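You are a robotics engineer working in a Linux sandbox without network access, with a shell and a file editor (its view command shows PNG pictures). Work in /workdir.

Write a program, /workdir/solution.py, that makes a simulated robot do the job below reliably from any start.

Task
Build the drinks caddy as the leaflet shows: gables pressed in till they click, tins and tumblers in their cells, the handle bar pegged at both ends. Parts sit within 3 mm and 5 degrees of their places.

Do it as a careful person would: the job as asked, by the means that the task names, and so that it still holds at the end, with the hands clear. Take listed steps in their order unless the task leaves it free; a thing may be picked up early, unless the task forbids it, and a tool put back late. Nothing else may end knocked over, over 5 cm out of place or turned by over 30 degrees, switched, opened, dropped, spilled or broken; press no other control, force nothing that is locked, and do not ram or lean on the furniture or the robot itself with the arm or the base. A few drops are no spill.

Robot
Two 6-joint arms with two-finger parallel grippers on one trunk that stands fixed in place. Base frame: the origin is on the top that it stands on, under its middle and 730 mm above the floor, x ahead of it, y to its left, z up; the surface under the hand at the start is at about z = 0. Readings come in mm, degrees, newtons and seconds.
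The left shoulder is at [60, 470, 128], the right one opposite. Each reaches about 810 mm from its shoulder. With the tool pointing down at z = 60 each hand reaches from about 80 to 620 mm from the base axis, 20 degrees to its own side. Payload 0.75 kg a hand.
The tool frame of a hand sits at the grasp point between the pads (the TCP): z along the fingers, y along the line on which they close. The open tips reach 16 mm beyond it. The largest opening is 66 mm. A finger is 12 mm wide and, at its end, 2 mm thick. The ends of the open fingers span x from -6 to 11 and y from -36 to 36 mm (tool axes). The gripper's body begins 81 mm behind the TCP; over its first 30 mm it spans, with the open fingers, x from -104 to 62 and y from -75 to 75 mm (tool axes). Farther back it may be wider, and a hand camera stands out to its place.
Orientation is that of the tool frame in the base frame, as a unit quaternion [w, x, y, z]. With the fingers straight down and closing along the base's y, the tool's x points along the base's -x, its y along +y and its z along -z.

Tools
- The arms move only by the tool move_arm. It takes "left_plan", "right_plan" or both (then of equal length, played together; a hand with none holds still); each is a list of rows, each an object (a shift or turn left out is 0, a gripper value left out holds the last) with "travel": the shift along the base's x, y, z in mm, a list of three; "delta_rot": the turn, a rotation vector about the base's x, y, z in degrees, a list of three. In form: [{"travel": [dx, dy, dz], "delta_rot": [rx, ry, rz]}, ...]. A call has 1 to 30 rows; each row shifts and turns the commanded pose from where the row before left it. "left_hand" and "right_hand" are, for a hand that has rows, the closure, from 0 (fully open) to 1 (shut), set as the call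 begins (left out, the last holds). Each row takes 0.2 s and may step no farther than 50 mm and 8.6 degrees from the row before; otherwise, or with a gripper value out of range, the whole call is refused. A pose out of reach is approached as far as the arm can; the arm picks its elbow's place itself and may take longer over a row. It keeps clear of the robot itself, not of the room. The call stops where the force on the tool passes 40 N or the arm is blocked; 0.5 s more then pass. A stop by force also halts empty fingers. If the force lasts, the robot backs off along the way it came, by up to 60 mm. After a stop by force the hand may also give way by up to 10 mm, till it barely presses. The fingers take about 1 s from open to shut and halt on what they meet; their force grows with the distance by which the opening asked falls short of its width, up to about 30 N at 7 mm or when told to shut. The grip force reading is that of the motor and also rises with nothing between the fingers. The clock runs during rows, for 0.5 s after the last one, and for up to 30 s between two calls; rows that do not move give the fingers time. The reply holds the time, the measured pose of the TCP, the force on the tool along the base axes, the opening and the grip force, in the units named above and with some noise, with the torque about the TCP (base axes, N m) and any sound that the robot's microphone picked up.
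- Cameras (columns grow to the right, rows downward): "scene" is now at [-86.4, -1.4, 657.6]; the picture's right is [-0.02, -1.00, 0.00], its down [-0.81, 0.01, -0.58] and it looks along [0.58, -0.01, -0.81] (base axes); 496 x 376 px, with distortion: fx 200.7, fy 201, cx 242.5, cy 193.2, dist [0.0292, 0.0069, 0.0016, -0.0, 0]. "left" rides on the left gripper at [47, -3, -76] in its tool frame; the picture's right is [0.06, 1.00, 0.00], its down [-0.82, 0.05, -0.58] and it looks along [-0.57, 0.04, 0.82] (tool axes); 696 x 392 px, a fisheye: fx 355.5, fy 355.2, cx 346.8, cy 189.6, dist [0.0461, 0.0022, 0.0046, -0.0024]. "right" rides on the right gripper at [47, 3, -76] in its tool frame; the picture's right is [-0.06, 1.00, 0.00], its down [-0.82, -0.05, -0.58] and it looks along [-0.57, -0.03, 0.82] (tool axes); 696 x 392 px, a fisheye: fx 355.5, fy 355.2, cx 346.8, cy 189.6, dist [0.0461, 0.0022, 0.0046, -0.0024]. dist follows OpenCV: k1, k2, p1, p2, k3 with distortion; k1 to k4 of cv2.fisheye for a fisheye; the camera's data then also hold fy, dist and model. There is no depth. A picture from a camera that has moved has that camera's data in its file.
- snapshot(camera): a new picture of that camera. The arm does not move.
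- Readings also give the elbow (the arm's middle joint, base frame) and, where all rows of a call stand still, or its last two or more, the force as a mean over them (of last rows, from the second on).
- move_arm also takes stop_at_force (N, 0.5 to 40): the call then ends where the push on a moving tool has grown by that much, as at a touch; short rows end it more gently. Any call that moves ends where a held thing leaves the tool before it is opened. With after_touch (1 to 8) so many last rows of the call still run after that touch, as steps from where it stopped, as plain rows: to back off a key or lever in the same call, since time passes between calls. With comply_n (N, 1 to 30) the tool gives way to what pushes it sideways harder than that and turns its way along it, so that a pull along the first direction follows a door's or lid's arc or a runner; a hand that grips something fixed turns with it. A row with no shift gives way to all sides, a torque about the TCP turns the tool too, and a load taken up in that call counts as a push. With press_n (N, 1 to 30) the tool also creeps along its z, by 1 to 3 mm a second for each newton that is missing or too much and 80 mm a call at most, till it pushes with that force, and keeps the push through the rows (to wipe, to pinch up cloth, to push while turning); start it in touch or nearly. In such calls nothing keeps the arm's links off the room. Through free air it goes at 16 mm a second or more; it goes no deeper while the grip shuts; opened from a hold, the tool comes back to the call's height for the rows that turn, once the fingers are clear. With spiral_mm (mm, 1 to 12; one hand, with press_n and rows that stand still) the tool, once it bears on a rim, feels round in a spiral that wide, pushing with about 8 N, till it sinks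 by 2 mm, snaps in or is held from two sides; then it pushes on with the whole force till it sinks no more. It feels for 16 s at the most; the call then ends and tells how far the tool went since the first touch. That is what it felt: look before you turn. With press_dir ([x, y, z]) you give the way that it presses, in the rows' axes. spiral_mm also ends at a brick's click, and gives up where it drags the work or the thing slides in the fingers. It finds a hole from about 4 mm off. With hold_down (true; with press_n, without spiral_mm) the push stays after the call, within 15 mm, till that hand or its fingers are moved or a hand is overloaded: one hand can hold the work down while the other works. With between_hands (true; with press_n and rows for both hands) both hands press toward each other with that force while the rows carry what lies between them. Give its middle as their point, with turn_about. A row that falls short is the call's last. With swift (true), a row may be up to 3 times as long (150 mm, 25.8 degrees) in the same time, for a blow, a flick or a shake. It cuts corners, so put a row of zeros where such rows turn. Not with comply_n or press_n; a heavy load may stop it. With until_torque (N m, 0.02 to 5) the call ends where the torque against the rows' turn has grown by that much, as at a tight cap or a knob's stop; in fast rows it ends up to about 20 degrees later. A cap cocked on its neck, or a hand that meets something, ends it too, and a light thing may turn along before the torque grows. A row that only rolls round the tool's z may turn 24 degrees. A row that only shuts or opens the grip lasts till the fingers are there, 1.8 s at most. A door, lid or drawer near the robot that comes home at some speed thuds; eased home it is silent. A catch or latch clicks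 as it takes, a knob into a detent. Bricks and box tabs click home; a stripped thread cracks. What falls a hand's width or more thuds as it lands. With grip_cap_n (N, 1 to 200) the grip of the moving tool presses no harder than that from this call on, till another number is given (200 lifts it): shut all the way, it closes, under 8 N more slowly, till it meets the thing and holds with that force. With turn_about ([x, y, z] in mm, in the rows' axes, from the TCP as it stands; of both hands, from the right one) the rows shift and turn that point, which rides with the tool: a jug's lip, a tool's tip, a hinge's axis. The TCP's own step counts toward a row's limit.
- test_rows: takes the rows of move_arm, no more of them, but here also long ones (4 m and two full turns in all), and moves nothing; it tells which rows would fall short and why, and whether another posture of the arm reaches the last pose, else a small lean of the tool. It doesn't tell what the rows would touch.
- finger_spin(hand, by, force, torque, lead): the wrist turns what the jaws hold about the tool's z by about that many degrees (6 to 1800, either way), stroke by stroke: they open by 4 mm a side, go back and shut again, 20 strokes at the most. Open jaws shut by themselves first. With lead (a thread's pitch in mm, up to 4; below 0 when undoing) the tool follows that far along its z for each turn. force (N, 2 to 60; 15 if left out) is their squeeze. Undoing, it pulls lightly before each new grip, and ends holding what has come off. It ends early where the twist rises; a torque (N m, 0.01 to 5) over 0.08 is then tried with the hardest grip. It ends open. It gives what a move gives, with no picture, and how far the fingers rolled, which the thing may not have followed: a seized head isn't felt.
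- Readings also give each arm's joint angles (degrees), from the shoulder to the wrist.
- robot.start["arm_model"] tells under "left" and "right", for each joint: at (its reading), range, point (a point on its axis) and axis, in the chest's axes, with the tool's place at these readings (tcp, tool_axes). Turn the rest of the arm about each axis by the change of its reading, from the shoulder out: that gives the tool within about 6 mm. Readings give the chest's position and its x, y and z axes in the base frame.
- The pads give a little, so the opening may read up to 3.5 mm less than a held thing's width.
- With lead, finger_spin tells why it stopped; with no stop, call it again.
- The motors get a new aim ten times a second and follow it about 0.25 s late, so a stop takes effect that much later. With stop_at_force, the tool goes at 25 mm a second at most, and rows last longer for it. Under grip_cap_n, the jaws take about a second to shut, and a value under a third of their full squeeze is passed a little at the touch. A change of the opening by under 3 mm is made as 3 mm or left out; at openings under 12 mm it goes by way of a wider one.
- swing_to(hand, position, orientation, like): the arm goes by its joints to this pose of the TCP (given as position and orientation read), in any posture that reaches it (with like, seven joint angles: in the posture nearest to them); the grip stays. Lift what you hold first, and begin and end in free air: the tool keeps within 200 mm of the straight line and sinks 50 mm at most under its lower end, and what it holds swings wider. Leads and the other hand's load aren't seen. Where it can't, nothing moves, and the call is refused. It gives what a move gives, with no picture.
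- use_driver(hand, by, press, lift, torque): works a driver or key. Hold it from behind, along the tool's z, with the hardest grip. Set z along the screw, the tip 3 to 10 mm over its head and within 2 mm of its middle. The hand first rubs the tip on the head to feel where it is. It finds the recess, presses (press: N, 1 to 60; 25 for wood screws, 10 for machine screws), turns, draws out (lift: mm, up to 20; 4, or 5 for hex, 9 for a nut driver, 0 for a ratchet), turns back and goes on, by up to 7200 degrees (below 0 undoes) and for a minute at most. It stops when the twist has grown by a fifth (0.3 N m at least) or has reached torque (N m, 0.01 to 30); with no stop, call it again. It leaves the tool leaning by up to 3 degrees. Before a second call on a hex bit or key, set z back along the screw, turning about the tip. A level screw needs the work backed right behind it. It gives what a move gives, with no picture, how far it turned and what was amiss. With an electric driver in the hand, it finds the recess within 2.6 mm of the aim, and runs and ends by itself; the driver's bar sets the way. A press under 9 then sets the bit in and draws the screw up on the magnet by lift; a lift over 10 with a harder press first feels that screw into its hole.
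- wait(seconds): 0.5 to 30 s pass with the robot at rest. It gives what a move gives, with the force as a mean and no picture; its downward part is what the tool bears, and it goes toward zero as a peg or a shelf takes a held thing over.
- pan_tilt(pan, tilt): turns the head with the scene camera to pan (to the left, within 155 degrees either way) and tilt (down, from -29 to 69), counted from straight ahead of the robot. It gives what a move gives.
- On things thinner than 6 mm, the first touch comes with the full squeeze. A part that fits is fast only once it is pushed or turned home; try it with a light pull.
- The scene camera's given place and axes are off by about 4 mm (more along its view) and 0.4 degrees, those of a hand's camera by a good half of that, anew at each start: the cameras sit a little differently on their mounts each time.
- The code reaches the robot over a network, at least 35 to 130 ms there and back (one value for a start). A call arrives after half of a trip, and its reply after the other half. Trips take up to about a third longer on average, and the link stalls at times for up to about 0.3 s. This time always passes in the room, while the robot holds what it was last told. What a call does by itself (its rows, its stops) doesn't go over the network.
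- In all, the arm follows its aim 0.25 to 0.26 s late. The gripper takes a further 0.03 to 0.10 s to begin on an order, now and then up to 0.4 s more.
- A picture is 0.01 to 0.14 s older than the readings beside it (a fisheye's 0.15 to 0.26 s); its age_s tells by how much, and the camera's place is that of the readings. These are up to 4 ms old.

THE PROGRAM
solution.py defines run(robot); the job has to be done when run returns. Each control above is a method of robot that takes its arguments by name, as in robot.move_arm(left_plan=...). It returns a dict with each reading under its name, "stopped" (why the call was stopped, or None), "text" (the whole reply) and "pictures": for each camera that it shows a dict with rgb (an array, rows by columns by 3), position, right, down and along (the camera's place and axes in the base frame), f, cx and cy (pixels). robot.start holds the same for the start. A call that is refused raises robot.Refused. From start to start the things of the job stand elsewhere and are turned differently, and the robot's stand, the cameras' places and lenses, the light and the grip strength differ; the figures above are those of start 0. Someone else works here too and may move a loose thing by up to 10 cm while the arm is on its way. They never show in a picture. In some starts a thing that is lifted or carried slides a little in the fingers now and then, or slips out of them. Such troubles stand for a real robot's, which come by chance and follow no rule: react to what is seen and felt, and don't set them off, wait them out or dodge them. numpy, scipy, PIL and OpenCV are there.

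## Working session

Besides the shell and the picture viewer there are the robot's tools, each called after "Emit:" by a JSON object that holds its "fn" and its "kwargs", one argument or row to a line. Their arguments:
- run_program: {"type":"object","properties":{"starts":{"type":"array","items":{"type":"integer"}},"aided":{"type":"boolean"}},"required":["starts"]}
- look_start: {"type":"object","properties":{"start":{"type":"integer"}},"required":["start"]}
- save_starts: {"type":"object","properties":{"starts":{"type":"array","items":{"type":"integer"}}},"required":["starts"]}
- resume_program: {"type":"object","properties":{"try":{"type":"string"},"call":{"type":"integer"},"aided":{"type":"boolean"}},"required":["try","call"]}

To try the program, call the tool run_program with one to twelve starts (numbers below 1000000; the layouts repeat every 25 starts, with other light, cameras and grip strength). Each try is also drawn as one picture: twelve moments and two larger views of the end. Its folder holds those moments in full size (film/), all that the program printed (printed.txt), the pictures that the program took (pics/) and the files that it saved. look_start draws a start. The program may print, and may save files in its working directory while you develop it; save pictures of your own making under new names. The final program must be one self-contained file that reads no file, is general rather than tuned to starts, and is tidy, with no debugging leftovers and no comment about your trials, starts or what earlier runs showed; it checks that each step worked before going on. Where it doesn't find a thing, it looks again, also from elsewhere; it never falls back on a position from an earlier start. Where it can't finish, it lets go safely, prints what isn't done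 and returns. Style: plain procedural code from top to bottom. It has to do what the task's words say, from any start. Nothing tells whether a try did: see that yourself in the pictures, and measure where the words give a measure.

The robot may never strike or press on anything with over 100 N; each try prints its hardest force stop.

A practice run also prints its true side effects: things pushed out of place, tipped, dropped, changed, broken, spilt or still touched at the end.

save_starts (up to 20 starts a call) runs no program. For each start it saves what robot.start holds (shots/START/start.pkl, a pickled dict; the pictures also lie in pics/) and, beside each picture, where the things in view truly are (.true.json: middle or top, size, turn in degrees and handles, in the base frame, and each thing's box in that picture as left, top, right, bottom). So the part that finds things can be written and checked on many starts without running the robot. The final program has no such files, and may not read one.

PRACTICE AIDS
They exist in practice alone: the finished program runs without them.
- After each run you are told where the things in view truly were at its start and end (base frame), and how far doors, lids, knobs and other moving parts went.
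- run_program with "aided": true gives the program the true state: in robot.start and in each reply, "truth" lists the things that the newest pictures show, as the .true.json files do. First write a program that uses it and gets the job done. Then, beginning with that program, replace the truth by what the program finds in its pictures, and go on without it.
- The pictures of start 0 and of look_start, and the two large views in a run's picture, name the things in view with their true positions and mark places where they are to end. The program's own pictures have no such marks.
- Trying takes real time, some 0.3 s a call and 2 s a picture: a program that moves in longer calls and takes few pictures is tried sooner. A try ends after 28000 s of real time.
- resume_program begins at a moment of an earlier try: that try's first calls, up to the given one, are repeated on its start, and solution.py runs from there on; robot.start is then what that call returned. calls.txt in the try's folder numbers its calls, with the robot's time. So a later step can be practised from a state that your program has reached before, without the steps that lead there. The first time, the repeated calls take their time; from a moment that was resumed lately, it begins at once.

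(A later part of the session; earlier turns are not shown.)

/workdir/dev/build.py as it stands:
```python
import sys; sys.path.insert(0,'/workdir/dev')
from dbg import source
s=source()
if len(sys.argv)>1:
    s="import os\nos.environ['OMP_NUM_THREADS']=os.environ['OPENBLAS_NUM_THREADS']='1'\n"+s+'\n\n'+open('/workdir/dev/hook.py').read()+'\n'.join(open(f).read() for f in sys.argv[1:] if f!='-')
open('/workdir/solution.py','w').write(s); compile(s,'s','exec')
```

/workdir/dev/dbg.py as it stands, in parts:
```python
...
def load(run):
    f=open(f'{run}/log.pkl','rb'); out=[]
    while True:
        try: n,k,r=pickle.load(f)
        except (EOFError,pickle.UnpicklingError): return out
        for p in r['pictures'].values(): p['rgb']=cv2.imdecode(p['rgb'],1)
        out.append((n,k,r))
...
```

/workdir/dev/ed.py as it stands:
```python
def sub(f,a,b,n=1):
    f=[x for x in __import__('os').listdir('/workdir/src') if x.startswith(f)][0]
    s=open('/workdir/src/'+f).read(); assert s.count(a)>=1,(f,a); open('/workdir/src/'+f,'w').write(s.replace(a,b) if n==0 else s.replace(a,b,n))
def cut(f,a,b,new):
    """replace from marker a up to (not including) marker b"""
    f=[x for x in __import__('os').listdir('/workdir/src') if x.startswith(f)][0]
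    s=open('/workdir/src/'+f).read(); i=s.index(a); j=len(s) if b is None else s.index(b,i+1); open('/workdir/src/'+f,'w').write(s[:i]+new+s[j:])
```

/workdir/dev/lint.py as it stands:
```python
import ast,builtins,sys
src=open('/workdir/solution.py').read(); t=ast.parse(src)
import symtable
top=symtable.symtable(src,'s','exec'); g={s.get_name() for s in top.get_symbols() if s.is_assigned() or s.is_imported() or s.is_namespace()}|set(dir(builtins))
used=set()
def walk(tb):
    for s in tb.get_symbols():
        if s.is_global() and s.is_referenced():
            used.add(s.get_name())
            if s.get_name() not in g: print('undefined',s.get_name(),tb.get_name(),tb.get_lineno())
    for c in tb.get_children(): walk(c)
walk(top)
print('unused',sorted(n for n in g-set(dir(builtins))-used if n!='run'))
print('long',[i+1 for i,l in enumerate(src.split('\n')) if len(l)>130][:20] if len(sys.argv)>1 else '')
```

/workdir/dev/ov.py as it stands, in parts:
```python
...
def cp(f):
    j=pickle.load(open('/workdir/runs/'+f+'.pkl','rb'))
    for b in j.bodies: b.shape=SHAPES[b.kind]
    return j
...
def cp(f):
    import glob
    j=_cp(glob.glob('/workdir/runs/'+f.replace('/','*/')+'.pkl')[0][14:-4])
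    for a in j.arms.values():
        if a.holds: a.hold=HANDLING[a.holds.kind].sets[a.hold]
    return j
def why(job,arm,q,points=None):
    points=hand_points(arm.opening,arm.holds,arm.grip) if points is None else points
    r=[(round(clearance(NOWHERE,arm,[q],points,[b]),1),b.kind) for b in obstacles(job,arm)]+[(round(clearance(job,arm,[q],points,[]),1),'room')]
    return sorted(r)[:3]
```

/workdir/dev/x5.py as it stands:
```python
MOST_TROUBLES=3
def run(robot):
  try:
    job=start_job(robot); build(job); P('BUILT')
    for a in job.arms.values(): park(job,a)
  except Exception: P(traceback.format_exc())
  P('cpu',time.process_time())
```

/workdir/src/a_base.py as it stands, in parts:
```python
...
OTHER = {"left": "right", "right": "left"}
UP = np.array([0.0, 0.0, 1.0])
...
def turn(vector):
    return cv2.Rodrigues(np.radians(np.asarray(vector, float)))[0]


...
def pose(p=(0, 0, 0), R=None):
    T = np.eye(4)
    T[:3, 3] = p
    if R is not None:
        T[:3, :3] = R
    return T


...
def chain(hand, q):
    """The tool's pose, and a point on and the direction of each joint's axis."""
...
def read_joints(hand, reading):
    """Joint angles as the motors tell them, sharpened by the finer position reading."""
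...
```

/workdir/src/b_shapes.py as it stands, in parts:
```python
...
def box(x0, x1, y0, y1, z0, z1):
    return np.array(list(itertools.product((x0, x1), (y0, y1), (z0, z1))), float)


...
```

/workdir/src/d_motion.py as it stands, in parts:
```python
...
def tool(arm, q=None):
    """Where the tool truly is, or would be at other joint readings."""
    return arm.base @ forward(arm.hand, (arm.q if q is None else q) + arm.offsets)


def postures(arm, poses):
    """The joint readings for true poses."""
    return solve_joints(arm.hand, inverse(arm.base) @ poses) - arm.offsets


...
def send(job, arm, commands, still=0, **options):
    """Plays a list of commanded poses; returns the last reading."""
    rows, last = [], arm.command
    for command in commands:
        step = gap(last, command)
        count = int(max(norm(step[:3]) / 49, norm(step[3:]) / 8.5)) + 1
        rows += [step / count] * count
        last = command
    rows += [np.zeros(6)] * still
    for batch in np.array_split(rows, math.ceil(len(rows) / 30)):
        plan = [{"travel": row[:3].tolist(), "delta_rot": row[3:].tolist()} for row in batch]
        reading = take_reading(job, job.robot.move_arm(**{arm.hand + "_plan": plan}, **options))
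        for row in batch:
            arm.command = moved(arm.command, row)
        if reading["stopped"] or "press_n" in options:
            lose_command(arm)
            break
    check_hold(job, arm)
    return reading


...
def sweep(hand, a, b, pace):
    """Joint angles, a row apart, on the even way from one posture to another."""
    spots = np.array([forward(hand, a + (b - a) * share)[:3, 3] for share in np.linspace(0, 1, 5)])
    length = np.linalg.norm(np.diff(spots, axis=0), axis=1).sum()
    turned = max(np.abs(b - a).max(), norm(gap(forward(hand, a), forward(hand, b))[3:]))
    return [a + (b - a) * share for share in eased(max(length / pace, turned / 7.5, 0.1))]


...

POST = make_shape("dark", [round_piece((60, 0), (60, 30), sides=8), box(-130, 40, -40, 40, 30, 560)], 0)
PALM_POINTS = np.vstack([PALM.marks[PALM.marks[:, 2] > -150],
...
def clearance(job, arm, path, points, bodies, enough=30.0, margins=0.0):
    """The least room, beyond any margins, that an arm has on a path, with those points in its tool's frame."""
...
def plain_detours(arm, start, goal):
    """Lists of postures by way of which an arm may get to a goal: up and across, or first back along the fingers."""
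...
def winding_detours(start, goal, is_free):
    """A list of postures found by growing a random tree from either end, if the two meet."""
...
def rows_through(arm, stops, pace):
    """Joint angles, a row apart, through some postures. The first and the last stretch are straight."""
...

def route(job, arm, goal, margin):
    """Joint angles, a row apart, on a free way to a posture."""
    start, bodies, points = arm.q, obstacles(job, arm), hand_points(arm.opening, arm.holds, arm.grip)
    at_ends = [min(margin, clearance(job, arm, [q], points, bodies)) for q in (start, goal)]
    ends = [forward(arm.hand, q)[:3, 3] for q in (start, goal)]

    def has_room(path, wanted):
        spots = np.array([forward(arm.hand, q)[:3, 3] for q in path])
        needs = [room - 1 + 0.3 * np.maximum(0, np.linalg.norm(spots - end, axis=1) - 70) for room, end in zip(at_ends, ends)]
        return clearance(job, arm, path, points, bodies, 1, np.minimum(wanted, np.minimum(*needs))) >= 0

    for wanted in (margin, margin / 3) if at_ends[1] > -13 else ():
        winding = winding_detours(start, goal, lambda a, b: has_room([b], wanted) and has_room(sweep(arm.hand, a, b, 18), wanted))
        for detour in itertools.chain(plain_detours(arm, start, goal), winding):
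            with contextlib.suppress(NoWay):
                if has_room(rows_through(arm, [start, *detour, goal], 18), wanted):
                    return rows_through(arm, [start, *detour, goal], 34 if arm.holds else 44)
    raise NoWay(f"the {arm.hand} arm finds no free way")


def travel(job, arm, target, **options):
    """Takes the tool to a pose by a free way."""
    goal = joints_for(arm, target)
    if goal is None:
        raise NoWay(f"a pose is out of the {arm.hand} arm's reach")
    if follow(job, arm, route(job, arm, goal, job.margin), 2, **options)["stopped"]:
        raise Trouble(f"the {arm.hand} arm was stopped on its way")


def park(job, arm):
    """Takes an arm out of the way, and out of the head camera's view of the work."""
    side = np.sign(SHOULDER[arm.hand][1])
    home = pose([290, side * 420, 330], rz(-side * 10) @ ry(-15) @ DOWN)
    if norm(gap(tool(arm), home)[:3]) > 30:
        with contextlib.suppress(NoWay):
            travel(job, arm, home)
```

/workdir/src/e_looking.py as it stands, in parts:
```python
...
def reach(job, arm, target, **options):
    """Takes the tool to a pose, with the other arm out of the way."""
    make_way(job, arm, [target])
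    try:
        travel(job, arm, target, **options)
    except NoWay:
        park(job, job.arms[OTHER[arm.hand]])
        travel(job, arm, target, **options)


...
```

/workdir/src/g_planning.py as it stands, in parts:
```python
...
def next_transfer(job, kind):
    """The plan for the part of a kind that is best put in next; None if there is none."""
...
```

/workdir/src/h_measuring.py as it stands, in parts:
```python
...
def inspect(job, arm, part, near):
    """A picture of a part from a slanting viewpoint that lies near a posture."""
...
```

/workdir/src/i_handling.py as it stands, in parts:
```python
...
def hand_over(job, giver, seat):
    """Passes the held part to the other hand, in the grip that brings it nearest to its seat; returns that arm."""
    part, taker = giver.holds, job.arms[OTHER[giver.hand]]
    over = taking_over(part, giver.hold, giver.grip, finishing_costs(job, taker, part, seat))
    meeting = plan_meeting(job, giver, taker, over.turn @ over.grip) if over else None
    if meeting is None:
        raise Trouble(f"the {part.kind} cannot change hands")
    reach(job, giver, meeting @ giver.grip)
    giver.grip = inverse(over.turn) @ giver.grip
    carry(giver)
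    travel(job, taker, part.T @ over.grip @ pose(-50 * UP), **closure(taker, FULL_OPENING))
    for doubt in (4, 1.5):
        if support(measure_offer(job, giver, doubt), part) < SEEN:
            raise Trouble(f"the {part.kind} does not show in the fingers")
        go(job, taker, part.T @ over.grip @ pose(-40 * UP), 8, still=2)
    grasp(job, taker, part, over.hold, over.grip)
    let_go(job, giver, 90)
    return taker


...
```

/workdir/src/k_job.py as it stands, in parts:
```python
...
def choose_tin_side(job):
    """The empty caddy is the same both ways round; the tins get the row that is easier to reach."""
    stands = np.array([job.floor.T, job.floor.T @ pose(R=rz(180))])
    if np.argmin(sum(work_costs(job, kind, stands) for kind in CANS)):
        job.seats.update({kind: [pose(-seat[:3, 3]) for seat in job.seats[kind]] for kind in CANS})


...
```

View /workdir/v/fs.png

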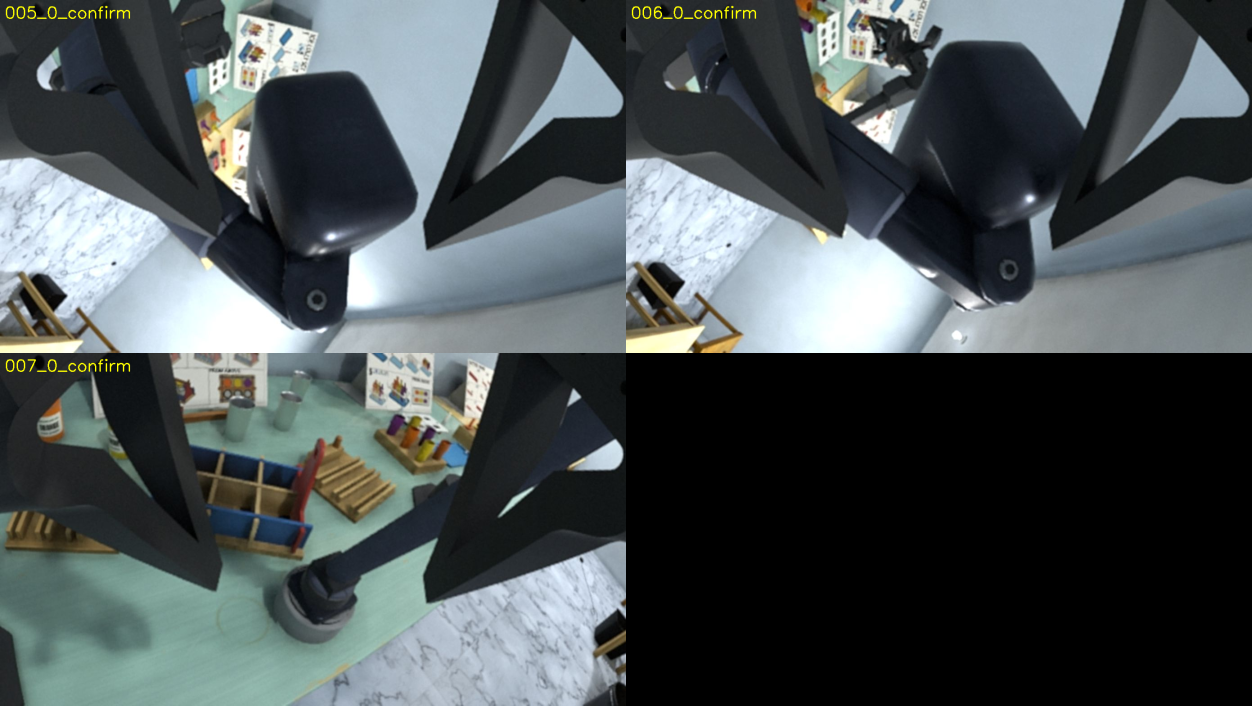

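```bash
cd /workdir/dev; export OMP_NUM_THREADS=1 OPENBLAS_NUM_THREADS=1; cat > t1.py <<'EOF'
from ov import *
import glob
L=[x for x in load(glob.glob('/workdir/runs/026*')[0]) if x[0]!='note']
for i in list(range(1,4))+list(range(20,32)):
    n,k,r=L[i]
    if 'left_plan' in k:
        P=k['left_plan']; print(i,len(P),r['t'],np.sum([p['travel'] for p in P],0),r['left_position'],read_joints('left',r),r['left_joint angles'][2],r.get('cut short',''))
print(L[30][2]['text'][:900])
EOF
python t1.py
```

```text
1 20 499.0 [235.   116.43 340.93] [391.1, 209.1, 442.6] [-65.7   -5.77  95.73  92.92  76.97 -94.31] 0.0 
2 19 503.4 [-102.2   198.53 -120.57] [289.9, 416.7, 330.5] [-12.53 -29.42  98.88  -0.58  95.89  -1.74] 0.0 
22 29 559.6 [-114.99  -72.56  600.74] [-147.2, 59.6, 691.3] [-133.41    6.43   37.49   64.79   46.71 -163.53] 0.0 
23 29 560.4 [ 432.56   51.24 -132.48] [-146.4, 59.4, 691.1] [-133.33    6.4    37.53   64.8    46.73 -163.5 ] 0.0 
24 28 561.2 [ 123.05  220.38 -434.02] [-146.2, 59.4, 691.0] [-133.31    6.39   37.54   64.79   46.74 -163.51] 0.0 
26 26 563.0 [-187.92 -719.85  155.78] [-143.9, 39.4, 706.3] [-128.1    11.83   26.69   51.1    42.59 -151.43] 0.0 
27 26 563.8 [151.51 188.67  20.76] [-155.9, 42.0, 690.3] [-130.88    6.88   41.89   71.29   38.14 -174.1 ] 0.0 
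28 26 564.9 [ 226.93  123.72 -258.06] [-148.7, 42.9, 697.1] [-128.91    8.25   34.31   54.21   40.82 -154.32] 0.0 
t: 571.1
left_position: [-148.6, 42.5, 696.9]
left_orientation: [0.238, 0.124, -0.579, 0.77]
left_force: [1.5, 1.7, -2.7]
left_ft_torque: [-0.01, -0.03, 0.0]
left_grip_width: 66.1
left_gripper_force: 0.0
left_joint angles: [128.9, 8.3, 0.0, 34.3, -54.2, 40.8, 154.3]
left_elbow: [-3.9, 390.1, 415.9]
right_position: [288.4, -422.8, 329.0]
right_orientation: [0.125, -0.11, 0.986, 0.005]
right_force: [4.7, 1.3, 4.8]
right_ft_torque: [0.11, -0.21, 0.0]
right_grip_width: 11.8
right_gripper_force: 0.1
right_joint angles: [12.6, -29.7, 0.0, 99.4, -1.1, 96.2, -0.5]
right_elbow: [-34.9, -491.1, 418.0]
chest position: [-0.1, 0.0, 127.8]
chest axes: [[1.0, 0.0, 0.0], [0.0, 1.0, 0.0], [0.0, 0.0, 1.0]]
head pan, tilt: [-0.1, 58.0]
cut short: leg 1
```

```bash
cd /workdir/dev; export OMP_NUM_THREADS=1 OPENBLAS_NUM_THREADS=1; ls ../runs/026*/cp*; cat > t1.py <<'EOF'
from ov import *
job=cp('026/cp_277'); choose_tin_side(job); plan=next_transfer(job,'orange tin'); a=plan.arm; part=plan.part
print(a.hand,a.q,plan.cost,part.T[:3,3],job.walls,(part.T@plan.turn@plan.grip)[:3,2])
def lf(job,arm,choices,go_there=None):
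    for c in list(choices)[:2]:
        print(c.azimuth,c.dip,c.distance,c.q,c.T[:3,3],why(job,a,c.q)); g=c.q
        for d in list(plain_detours(a,a.q,g))[:7:2]:
          try:
            path=rows_through(a,[a.q,*d,g],18); c=[why(job,a,q)[0] for q in path]; i=int(np.argmin([x[0] for x in c])); print(len(path),i,c[i],tool(a,path[i])[:3,3],path[i])
          except NoWay as e: print(e)
import ov; ov.look_from=lf
ov.inspect(job,a,part,postures(a,part.T@plan.turn@plan.grip))
EOF
python t1.py
```

```text
../runs/026_start40/cp_277.pkl
../runs/026_start40/cp_281.pkl
../runs/026_start40/cp_298.pkl
../runs/026_start40/cp_313.pkl
../runs/026_start40/cp_315.pkl
left [-123.06    1.62  124.38   48.43   68.04 -118.01] 11.386616749724954 [505.84 294.77   0.06] [770. 610. 880.] [ 0.2  -0.16 -0.97]
320 50 210 [-14.77   4.27 102.76  -8.23  60.04  28.93] [454.44 341.42 143.64] [(30.0, 'bar'), (30.0, 'berry tin'), (30.0, 'divider')]
32 9 (np.float64(-41.3), 'palm') [148.1  142.33 100.65] [-91.68   2.39 118.11  32.01  65.72 -75.43]
44 15 (np.float64(-53.2), 'link') [131.58 136.43 174.5 ] [-95.37  -3.8  110.67  31.35  76.38 -71.44]
53 23 (np.float64(-46.5), 'link') [197.03 143.01 252.03] [-80.59  -4.69  94.61  23.67  87.55 -47.29]
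64 26 (np.float64(-22.6), 'link') [159.87 130.38 346.09] [-89.13  -2.89  75.59  28.49 102.64 -49.  ]
340 50 210 [-21.24   2.55 104.93  -0.5   58.02  -0.7 ] [441.58 321.03 143.64] [(30.0, 'bar'), (30.0, 'berry tin'), (30.0, 'divider')]
31 14 (np.float64(-37.9), 'palm') [225.96 157.77 106.3 ] [-74.55   2.07 115.11  25.12  63.27 -62.11]
43 15 (np.float64(-47.9), 'link') [130.96 134.42 177.09] [-96.11  -4.2  111.06  32.78  75.78 -77.75]
52 22 (np.float64(-44.8), 'link') [180.43 138.01 256.03] [-85.32  -5.62  95.94  27.25  87.02 -59.69]
62 26 (np.float64(-22.0), 'link') [164.78 131.18 348.73] [-88.9   -3.29  75.95  29.63 101.97 -54.76]
```

```bash
cd /workdir/dev; export OMP_NUM_THREADS=1 OPENBLAS_NUM_THREADS=1; python - <<'EOF'
from ed import *
sub('d','def route(job, arm, goal, margin):\n    """Joint angles, a row apart, on a free way to a posture."""','def route(job, arm, goal, winding):\n    """Joint angles, a row apart, on a free way to a posture; only with winding may it be other than a plain one."""')
sub('d','at_ends = [min(margin, clearance','at_ends = [min(job.margin, clearance')
sub('d','''        return clearance(job, arm, path, points, bodies, 1, np.minimum(wanted, np.minimum(*needs))) >= 0
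''','''        return spots[:, 2].max() < 480 and clearance(job, arm, path, points, bodies, 1, np.minimum(wanted, np.minimum(*needs))) >= 0
''')
sub('d','''    for wanted in (margin, margin / 3) if at_ends[1] > -13 else ():
        winding = winding_detours(start, goal, lambda a, b: has_room([b], wanted) and has_room(sweep(arm.hand, a, b, 18), wanted))
        for detour in itertools.chain(plain_detours(arm, start, goal), winding):''','''    for wanted in (job.margin, job.margin / (3 if winding else 1.5)) if at_ends[1] > -13 else ():
        more = winding_detours(start, goal, lambda a, b: has_room([b], wanted) and has_room(sweep(arm.hand, a, b, 18), wanted))
        for detour in itertools.chain(plain_detours(arm, start, goal), more if winding else ()):''')
sub('d','def travel(job, arm, target, **options):','def travel(job, arm, target, winding=False, **options):')
sub('d','route(job, arm, goal, job.margin)','route(job, arm, goal, winding)')
sub('d','travel(job, arm, home)','travel(job, arm, home, winding=True)')
sub('e','''        park(job, job.arms[OTHER[arm.hand]])
        travel(job, arm, target, **options)''','''        park(job, job.arms[OTHER[arm.hand]])
        travel(job, arm, target, winding=True, **options)''')
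sub('i','travel(job, taker, part.T @ over.grip @ pose(-50 * UP), **closure','travel(job, taker, part.T @ over.grip @ pose(-50 * UP), winding=True, **closure')
sub('d','box(-130, 40, -40, 40, 30, 560)], 0)','box(-130, 40, -40, 40, 30, 560),\n                           box(-200, 20, -110, 110, 540, 780)], 0)')
sub('d','''        if reading["stopped"] or "press_n" in options:''','''        reading["stopped"] = reading["stopped"] or reading.get("cut short")
        if reading["stopped"]:''')
EOF
cd ..; python dev/build.py dev/x5.py; python dev/lint.py; echo /workdir/runs/026_start40/cp_277.pkl > dev/resume.txt
```

```text
unused ['FINGER', 'FINGERTIP']
long 
```

Emit:
{"fn": "resume_program", "kwargs": {
  "try": "026_start40",
  "call": 277
}}

```text
start 40: the program ran to its end; ended at 952 s after 208 calls; force stops 0; side effects: none; picture: runs/027_start40/film.png
truly, at the start (base frame, mm): caddy floor middle [224.0, 25.0, 6.0], turned -4.0 degrees; divider middle [252.0, 248.0, 41.0], turned -110.0 degrees; side rail middle [152.0, -266.0, 35.0], turned -74.0 degrees; handle peg middle [278.0, -199.0, 40.0], turned 106.0 degrees; divider middle [237.0, 205.0, 41.0], turned -110.0 degrees; side rail middle [195.0, -254.0, 35.0], turned -74.0 degrees; handle peg middle [295.0, -257.0, 40.0], turned 106.0 degrees; middle rail middle [239.0, -241.0, 35.0], turned -74.0 degrees; handle bar middle [485.0, 25.0, 8.0], turned -86.0 degrees; orange powder tin middle [496.0, 292.0, 44.0], turned 3.0 degrees; steel tumbler middle [408.0, -73.0, 42.0], turned -168.0 degrees; lemon powder tin middle [404.0, 159.0, 44.0], turned 118.0 degrees; steel tumbler middle [435.0, -210.0, 42.0], turned -94.0 degrees; berry powder tin middle [453.0, 408.0, 44.0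], turned -135.0 degrees; steel tumbler middle [567.0, -328.0, 42.0], turned -70.0 degrees; gable middle [283.0, 332.0, 89.0], turned -110.0 degrees
truly, at the end (base frame, mm): caddy floor middle [215.0, 27.0, 6.0], turned 60.0 degrees; divider middle [231.0, 56.0, 32.0], turned 59.0 degrees; side rail middle [158.0, 61.0, 37.0], turned -120.0 degrees; handle peg middle [278.0, -199.0, 40.0], turned 106.0 degrees; divider middle [198.0, -1.0, 32.0], turned -120.0 degrees; side rail middle [272.0, -6.0, 37.0], turned -121.0 degrees; handle peg middle [295.0, -257.0, 40.0], turned 106.0 degrees; middle rail middle [215.0, 27.0, 37.0], turned -121.0 degrees; handle bar middle [485.0, 25.0, 8.0], turned -86.0 degrees; orange powder tin middle [152.0, -15.0, 56.0], turned -48.0 degrees; steel tumbler middle [209.0, -47.0, 54.0], turned -160.0 degrees; lemon powder tin middle [187.0, 44.0, 56.0], turned 97.0 degrees; steel tumbler middle [243.0, 11.0, 54.0], turned -65.0 degrees; berry powder tin middle [218.0, 100.0, 56.0], turned -163.0 degrees; steel tumbler middle [567.0, -328.0, 42.0], turned -70.0 degrees; gable middle [265.0, 113.0, 80.0], turned -120.0 degrees
Trying again: the orange tin has slid in the fingers.
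Trying again: the floor is gone from its place.
Trying again: the floor is gone from its place.
Trying again: the floor is gone from its place.
Trying again: the tumbler is gone from its place.
```

```bash
cd /workdir && ls && wc -l src/*.py dev/*.py && cat lg
```

```text
bak
dev
lg
pics
runs
shots
solution.py
src
start0
tab.py
v
   168 src/a_base.py
   156 src/b_shapes.py
   370 src/c_vision.py
   365 src/d_motion.py
   183 src/e_looking.py
    87 src/f_finding.py
   375 src/g_planning.py
   193 src/h_measuring.py
   200 src/i_handling.py
   124 src/k_job.py
     6 dev/build.py
    38 dev/cal1.py
    18 dev/cal2.py
    36 dev/cal3.py
    18 dev/cal4.py
    16 dev/cal5.py
    28 dev/cal6.py
    29 dev/cam0.py
    32 dev/dbg.py
     7 dev/ed.py
    50 dev/exp.py
    24 dev/fr1.py
    20 dev/fr2.py
    10 dev/fs.py
    29 dev/geo1.py
    16 dev/geo2.py
    99 dev/hook.py
     5 dev/id1.py
    18 dev/id2.py
    27 dev/id3.py
    11 dev/jl.py
     7 dev/jq.py
    38 dev/kin.py
    14 dev/lint.py
   101 dev/ov.py
    12 dev/pg1.py
    22 dev/pg2.py
    10 dev/pl1.py
    40 dev/pl2.py
    13 dev/pl3.py
    11 dev/sh.py
    12 dev/t1.py
    18 dev/tips.py
     8 dev/w1.py
    29 dev/x1.py
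    39 dev/x2.py
    19 dev/x3.py
    31 dev/x4.py
     7 dev/x5.py
  3189 total
#!/bin/bash
# lg RUN pattern-start [lines]
f=$(ls -d /workdir/runs/$1*|head -1)/log.txt
grep -v -E "joints allow|^ +[~^]+$" $f | sed -n "/$2/,\$p" | sed -e 's/  */ /g' -e 's/\.\([] ]\)/\1/g' -e 's/\[ /[/g' -e 's/array//g' | cut -c1-170 | head -n ${3:-30}
```

```bash
cd /workdir && cat src/a_base.py src/b_shapes.py
```

```text
"""Builds the drinks caddy. Lengths are in mm, angles in degrees, poses are 4 x 4 matrices."""
import contextlib
import functools
import itertools
import math
from types import SimpleNamespace as Record

import cv2
import numpy as np
from scipy import ndimage
from scipy.optimize import least_squares
from scipy.spatial import ConvexHull
from scipy.spatial.transform import Rotation

HANDS = ("left", "right")
OTHER = {"left": "right", "right": "left"}
UP = np.array([0.0, 0.0, 1.0])
DOWN = np.diag([-1.0, 1.0, -1.0])


class Trouble(Exception):
    """A step did not work."""


class NoWay(Trouble):
    """An arm cannot get to a pose; it has not moved."""


# ---------------------------------------------------------------- poses

def rx(a):
    c, s = math.cos(math.radians(a)), math.sin(math.radians(a))
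    return np.array([[1, 0, 0], [0, c, -s], [0, s, c]])


def ry(a):
    c, s = math.cos(math.radians(a)), math.sin(math.radians(a))
    return np.array([[c, 0, s], [0, 1, 0], [-s, 0, c]])


def rz(a):
    c, s = math.cos(math.radians(a)), math.sin(math.radians(a))
    return np.array([[c, -s, 0], [s, c, 0], [0, 0, 1]])


def turn(vector):
    return cv2.Rodrigues(np.radians(np.asarray(vector, float)))[0]


def turn_vector(R):
    return Rotation.from_matrix(R).as_rotvec(degrees=True)


def pose(p=(0, 0, 0), R=None):
    T = np.eye(4)
    T[:3, 3] = p
    if R is not None:
        T[:3, :3] = R
    return T


def twist(x):
    return pose(x[:3], turn(x[3:6]))


def inverse(T):
    return np.linalg.inv(T)


def apply(T, points):
    return np.asarray(points, float) @ T[:3, :3].T + T[:3, 3]


def shifted(T, by):
    return pose(T[:3, 3] + by, T[:3, :3])


def gap(A, B):
    """Shift and turn, in base axes, that lead from pose A to pose B."""
    return np.r_[B[:3, 3] - A[:3, 3], turn_vector(B[:3, :3] @ A[:3, :3].T)]


def moved(T, step):
    return pose(T[:3, 3] + step[:3], turn(step[3:]) @ T[:3, :3])


def norm(v):
    return float(np.linalg.norm(v))


def unit(v):
    return v / np.maximum(np.linalg.norm(v, axis=-1, keepdims=True), 1e-9)


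def heading(v):
    return math.degrees(math.atan2(v[1], v[0]))


def wrap(angle, period=360):
    return (angle + period / 2) % period - period / 2


def lean(T):
    return math.degrees(math.acos(min(1.0, max(-1.0, T[2, 2]))))


# ---------------------------------------------------------------- the arms' geometry

SHOULDER = {"left": np.array([60.0, 470.0, 128.0]), "right": np.array([60.0, -470.0, 128.0])}
ELBOW = np.array([59.55, 0.0, 300.0])
FOREARM, WRIST_TO_TCP = 300.0, 199.8
JOINT_SIGNS = {"left": np.array([-1, 1, 1, -1, 1, -1]), "right": np.ones(6)}
JOINT_LOW = np.array([-170, -99, 27, -168, 8, -168])
JOINT_HIGH = np.array([170, 65, 170, 168, 122, 168])


def chain(hand, q):
    """The tool's pose, and a point on and the direction of each joint's axis."""
    R0 = rz(q[0])
    R1 = R0 @ ry(q[1])
    R2 = R1 @ ry(q[2])
    R3 = R2 @ rz(q[3])
    R5 = R3 @ ry(q[4]) @ rz(q[5])
    shoulder = SHOULDER[hand]
    elbow = shoulder + R1 @ ELBOW
    wrist = elbow + FOREARM * R2[:, 2]
    points = np.array([shoulder, shoulder, elbow, wrist, wrist, wrist])
    axes = np.array([UP, R0[:, 1], R0[:, 1], R2[:, 2], R3[:, 1], R5[:, 2]])
    return pose(wrist + WRIST_TO_TCP * R5[:, 2], R5), points, axes


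def forward(hand, q):
    return chain(hand, q)[0]


def jacobian(hand, q):
    """The tool's shift and turn for one degree of each joint."""
    T, points, axes = chain(hand, q)
    return np.hstack([np.radians(np.cross(axes, T[:3, 3] - points)), axes]).T


def solve_joints(hand, T):
    """Joint angles for tool poses, elbow up; beyond the arm's length the elbow is past its limit."""
    x, y, z = np.moveaxis(T[..., :3, 3] - WRIST_TO_TCP * T[..., :3, 2] - SHOULDER[hand], -1, 0)
    upper, kink = norm(ELBOW), math.atan2(ELBOW[0], ELBOW[2])
    bend = np.arccos(np.clip((x * x + y * y + z * z - upper ** 2 - FOREARM ** 2) / (2 * upper * FOREARM), -1, 1))
    swing = np.arctan2(y, x)
    raised = np.arctan2(np.hypot(x, y), z) - np.arctan2(FOREARM * np.sin(bend), upper + FOREARM * np.cos(bend))
    c0, s0, c, s = np.cos(swing), np.sin(swing), np.cos(raised + bend), np.sin(raised + bend)
    M = np.stack([c0 * c, s0 * c, -s, -s0, c0, 0 * s, c0 * s, s0 * s, c], -1).reshape(x.shape + (3, 3)) @ T[..., :3, :3]
    return np.degrees(np.stack([swing, raised - kink, bend + kink, np.arctan2(M[..., 1, 2], M[..., 0, 2]),
                                np.arccos(M[..., 2, 2].clip(-1, 1)), np.arctan2(M[..., 2, 1], -M[..., 2, 0])], -1))


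def spare_of(q):
    """How many degrees the joints have left before their limits."""
    return np.minimum(q - JOINT_LOW, JOINT_HIGH - q).min(-1)


def read_joints(hand, reading):
    """Joint angles as the motors tell them, sharpened by the finer position reading."""
    q = np.array(reading[hand + "_joint angles"])[[0, 1, 3, 4, 5, 6]] * JOINT_SIGNS[hand]
    w, x, y, z = reading[hand + "_orientation"]
    T = pose(reading[hand + "_position"], Rotation.from_quat([x, y, z, w]).as_matrix())
    weights = np.array([8, 8, 8, 20, 20, 20.0])
    A = np.vstack([jacobian(hand, q) * weights[:, None], 20 * np.eye(6)])
    b = np.r_[gap(forward(hand, q), T) * weights, np.zeros(6)]
    return q + np.linalg.lstsq(A, b, rcond=None)[0]


# ---------------------------------------------------------------- shapes
#
# A shape is a union of convex pieces. It has marks along its outer edges: a point, the edge's
# direction and the normals of the two faces that meet there.

def box(x0, x1, y0, y1, z0, z1):
    return np.array(list(itertools.product((x0, x1), (y0, y1), (z0, z1))), float)


def slab(*corners):
    """A piece of 6 mm board, from its outline in x and z."""
    return np.array([[x, y, z] for x, z in corners for y in (-3, 3)], float)


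def round_piece(*rings, sides=24):
    """A turned piece, from radii and heights."""
    angles = np.arange(sides) * 2 * math.pi / sides
    return np.array([[r * math.cos(a), r * math.sin(a), z] for r, z in rings for a in angles])


def depth_in(shape, points):
    """How far points lie outside a shape (near corners, somewhat less); negative inside."""
    heights = points @ shape.planes[:, :3].T + shape.planes[:, 3]
    return np.maximum.reduceat(heights, shape.firsts, axis=1).min(1)


def make_shape(colour, pieces, spacing=5.0):
    planes, firsts, marks = [], [], []
    for corners in pieces:
        hull = ConvexHull(corners)
        firsts.append(len(planes))
        planes += list(hull.equations[np.unique(hull.equations.round(4) + 0, axis=0, return_index=True)[1]])
        for i, j in itertools.product(range(len(hull.simplices)) if spacing else (), range(3)):
            one, two = hull.equations[i, :3], hull.equations[hull.neighbors[i, j], :3]
            if i < hull.neighbors[i, j] and one @ two < 0.9999:
                a, b = corners[np.delete(hull.simplices[i], j)]
                count = max(1, round(norm(b - a) / spacing))
                marks += [[a + (b - a) * (k + 0.5) / count, unit(b - a), one, two] for k in range(count)]
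    corners = np.vstack(pieces)
    shape = Record(colour=colour, planes=np.array(planes), firsts=np.array(firsts), corners=corners,
                   low=corners.min(0), high=corners.max(0))
    point, along, one, two = np.array(marks).reshape(-1, 4, 3).transpose(1, 0, 2)
    cosine = (one * two).sum(1, keepdims=True)
    probes = (one + two, 0.5 * one - unit(two - cosine * one), 0.5 * two - unit(one - cosine * two))
    keep = np.all([depth_in(shape, point + 0.2 * probe) > 0 for probe in probes], axis=0)
    shape.marks, shape.along, shape.one, shape.two = point[keep], along[keep], one[keep], two[keep]
    return shape


def notched(length, notches, from_top):
    """A 50 mm board with half-laps."""
    root, rim, lead = (25, 50, 46) if from_top else (25, 0, 4)
    pieces = [box(-length / 2, length / 2, -3, 3, root, 50 - rim)]
    ends = [-length / 2] + [x + side * 3.3 for x in notches for side in (-1, 1)] + [length / 2]
    for a, b in zip(ends[::2], ends[1::2]):
        cut_a, cut_b = 1.7 * (a > ends[0]), 1.7 * (b < ends[-1])
        pieces.append(slab((a, root), (b, root), (a, lead), (b, lead), (a + cut_a, rim), (b - cut_b, rim)))
    return pieces


def floor_pieces():
    strips = [box(-117, 117, a, b, -12, 0) for a, b in ((-83, -45.3), (-20.7, 20.7), (45.3, 83))]
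    ends = [-117] + [x + side * 3.3 for x in (-99, -33, 33, 99) for side in (-1, 1)] + [117]
    return strips + [box(a, b, y - 12.3, y + 12.3, -12, 0) for a, b in zip(ends[::2], ends[1::2]) for y in (-33, 33)]


def cheeks(length, slots):
    return [box(-length / 2, length / 2, y + side * 3.6, y + side * 8.8, 10, 30) for y in slots for side in (-1, 1)]


HOLE_HEIGHT = 128.0
TABS = [box(x - 12, x + 12, -3, 3, -11, 0) for x in (-33, 33)]
NECK = [slab((-40, 50), (40, 50), (-21, 119.5), (21, 119.5)),
        box(-21, -8.5, -3, 3, 119.5, 136.5), box(8.5, 21, -3, 3, 119.5, 136.5),
        slab((-21, 136.5), (21, 136.5), (-21, 139), (21, 139), (-13, 147), (13, 147))]
PLATE_SLOTS = (-67.5, -22.5, 22.5, 67.5)
RAIL_SLOTS = (0, -45, -90)
BAR_SECTIONS = ((-126, 6), (-122, 8), (122, 8), (126, 6))
SHAPES = {
    "floor": make_shape("wood", floor_pieces()),
    "divider": make_shape("wood", notched(162, (-66, 0, 66), True) + TABS),
    "gable": make_shape("red", notched(162, (-66, 66), True) + TABS + NECK),
    "middle rail": make_shape("wood", notched(190, (-33, 33), False)),
    "side rail": make_shape("blue", notched(230, (-99, -33, 33, 99), False)),
    "bar": make_shape("brown", [np.vstack([box(x, x, -r, r, -r, r)[:4] for x, r in BAR_SECTIONS])]),
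    "peg": make_shape("peg", [round_piece((8, 4), (8, 24), (6, 26), sides=16),
                                round_piece((2, -26), (3, -22), (3, 4), sides=16)], 3.0),
    "orange tin": make_shape("orange", [round_piece((26.5, 0), (26.5, 88))]),
    "lemon tin": make_shape("yellow", [round_piece((26.5, 0), (26.5, 88))]),
    "berry tin": make_shape("purple", [round_piece((26.5, 0), (26.5, 88))]),
    "tumbler": make_shape("steel", [round_piece((22, 0), (26.8, 84))]),
    "plate rack": make_shape("wood", [box(-60, 60, -82.5, 82.5, 0, 10)] + cheeks(110, PLATE_SLOTS), 8.0),
    "rail rack": make_shape("wood", [box(-90, 90, -105, 65, 0, 10), box(-50, 50, 37.5, 62.5, 10, 40)]
                            + cheeks(170, RAIL_SLOTS), 8.0),
}
MOUTH = make_shape("steel", [round_piece((25.5, 83.5), (25.5, 84))])
LIDS = {kind: make_shape(SHAPES[kind].colour, [round_piece((26.5, 64), (26.5, 88))])
        for kind in ("orange tin", "lemon tin", "berry tin")}
TELLING = dict(LIDS, tumbler=MOUTH)
FINGER = np.array([[x, y, z] for xs, ys, z in (((-4, 9), (0, 2.5), 16.5), ((-17, 19), (0, 15), -22),
                                               ((-29, 30), (4, 25), -52), ((-29, 30), (4, 25), -70))
                   for x in xs for y in ys], float)
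FINGERS = [make_shape("dark", [FINGER * [1, side, 1]], 8.0) for side in (-1, 1)]
FINGERTIP = np.vstack([box(-1.56, 8.36, -0.07, 1.77, 15.6, 15.6), box(-11.6, 13.85, 2.72, 13.88, -12, -12)])[::2]
FINGERTIPS = [make_shape("black", [FINGERTIP * [1, side, 1]], 1.0) for side in (-1, 1)]
PALM = make_shape("dark", [box(-32, 32, -77, 77, -118, -68), box(30, 64, -14, 14, -92, -70),
                           box(-106, -30, -24, 24, -138, -82), box(-38, 38, -38, 38, -200, -118)], 12.0)


def new_body(kind, T=None, shape=None):
    return Record(kind=kind, shape=shape or SHAPES[kind], T=T)


def finger_bodies(T, opening, shapes):
    return [new_body("finger", T @ pose([0, side * opening / 2, 0]), shape) for side, shape in zip((-1, 1), shapes)]


def gripper_bodies(T, opening):
    return finger_bodies(T, opening, FINGERS) + [new_body("palm", T, PALM)]


def cast(bodies, eye, rays):
    """For each ray: how far it gets, the number of the body that it meets (-1 for none) and the normal there."""
    reach, met, normals = np.full(len(rays), 1e4), np.full(len(rays), -1), np.tile(UP, (len(rays), 1))
    for number, body in enumerate(bodies):
        shape = body.shape
        origin, local = apply(inverse(body.T), eye), rays @ body.T[:3, :3] + 1e-9
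        low, high = (shape.low - origin) / local, (shape.high - origin) / local
        near = np.flatnonzero(np.maximum(np.minimum(low, high).max(1), 0) < np.maximum(low, high).min(1))
        if not len(near):
            continue
        slopes = local[near] @ shape.planes[:, :3].T
        crossings = -(shape.planes[:, :3] @ origin + shape.planes[:, 3]) / slopes
        entries = np.where(slopes < 0, crossings, -1e6)
        enter = np.maximum.reduceat(entries, shape.firsts, axis=1)
        leave = np.minimum.reduceat(np.where(slopes > 0, crossings, 1e6), shape.firsts, axis=1)
        first = np.where((enter < leave) & (enter > 0), enter, 1e6).min(1)
        hit = first < reach[near]
        faces = np.abs(entries[hit] - first[hit, None]).argmin(1)
        reach[near[hit]], met[near[hit]] = first[hit], number
        normals[near[hit]] = shape.planes[faces, :3] @ body.T[:3, :3].T
    return reach, met, normals


def link_body(a, b, radius):
    way = unit(b - a)
    side = unit(np.cross(way, [0.1, 0.2, 1]))
    T = pose(a, np.array([side, np.cross(way, side), way]).T)
    return new_body("link", T, link_shape(round(norm(b - a)), radius))


@functools.cache
def link_shape(length, radius):
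    return make_shape("dark", [round_piece((radius, -radius), (radius, length + radius), sides=8)], 0)
```

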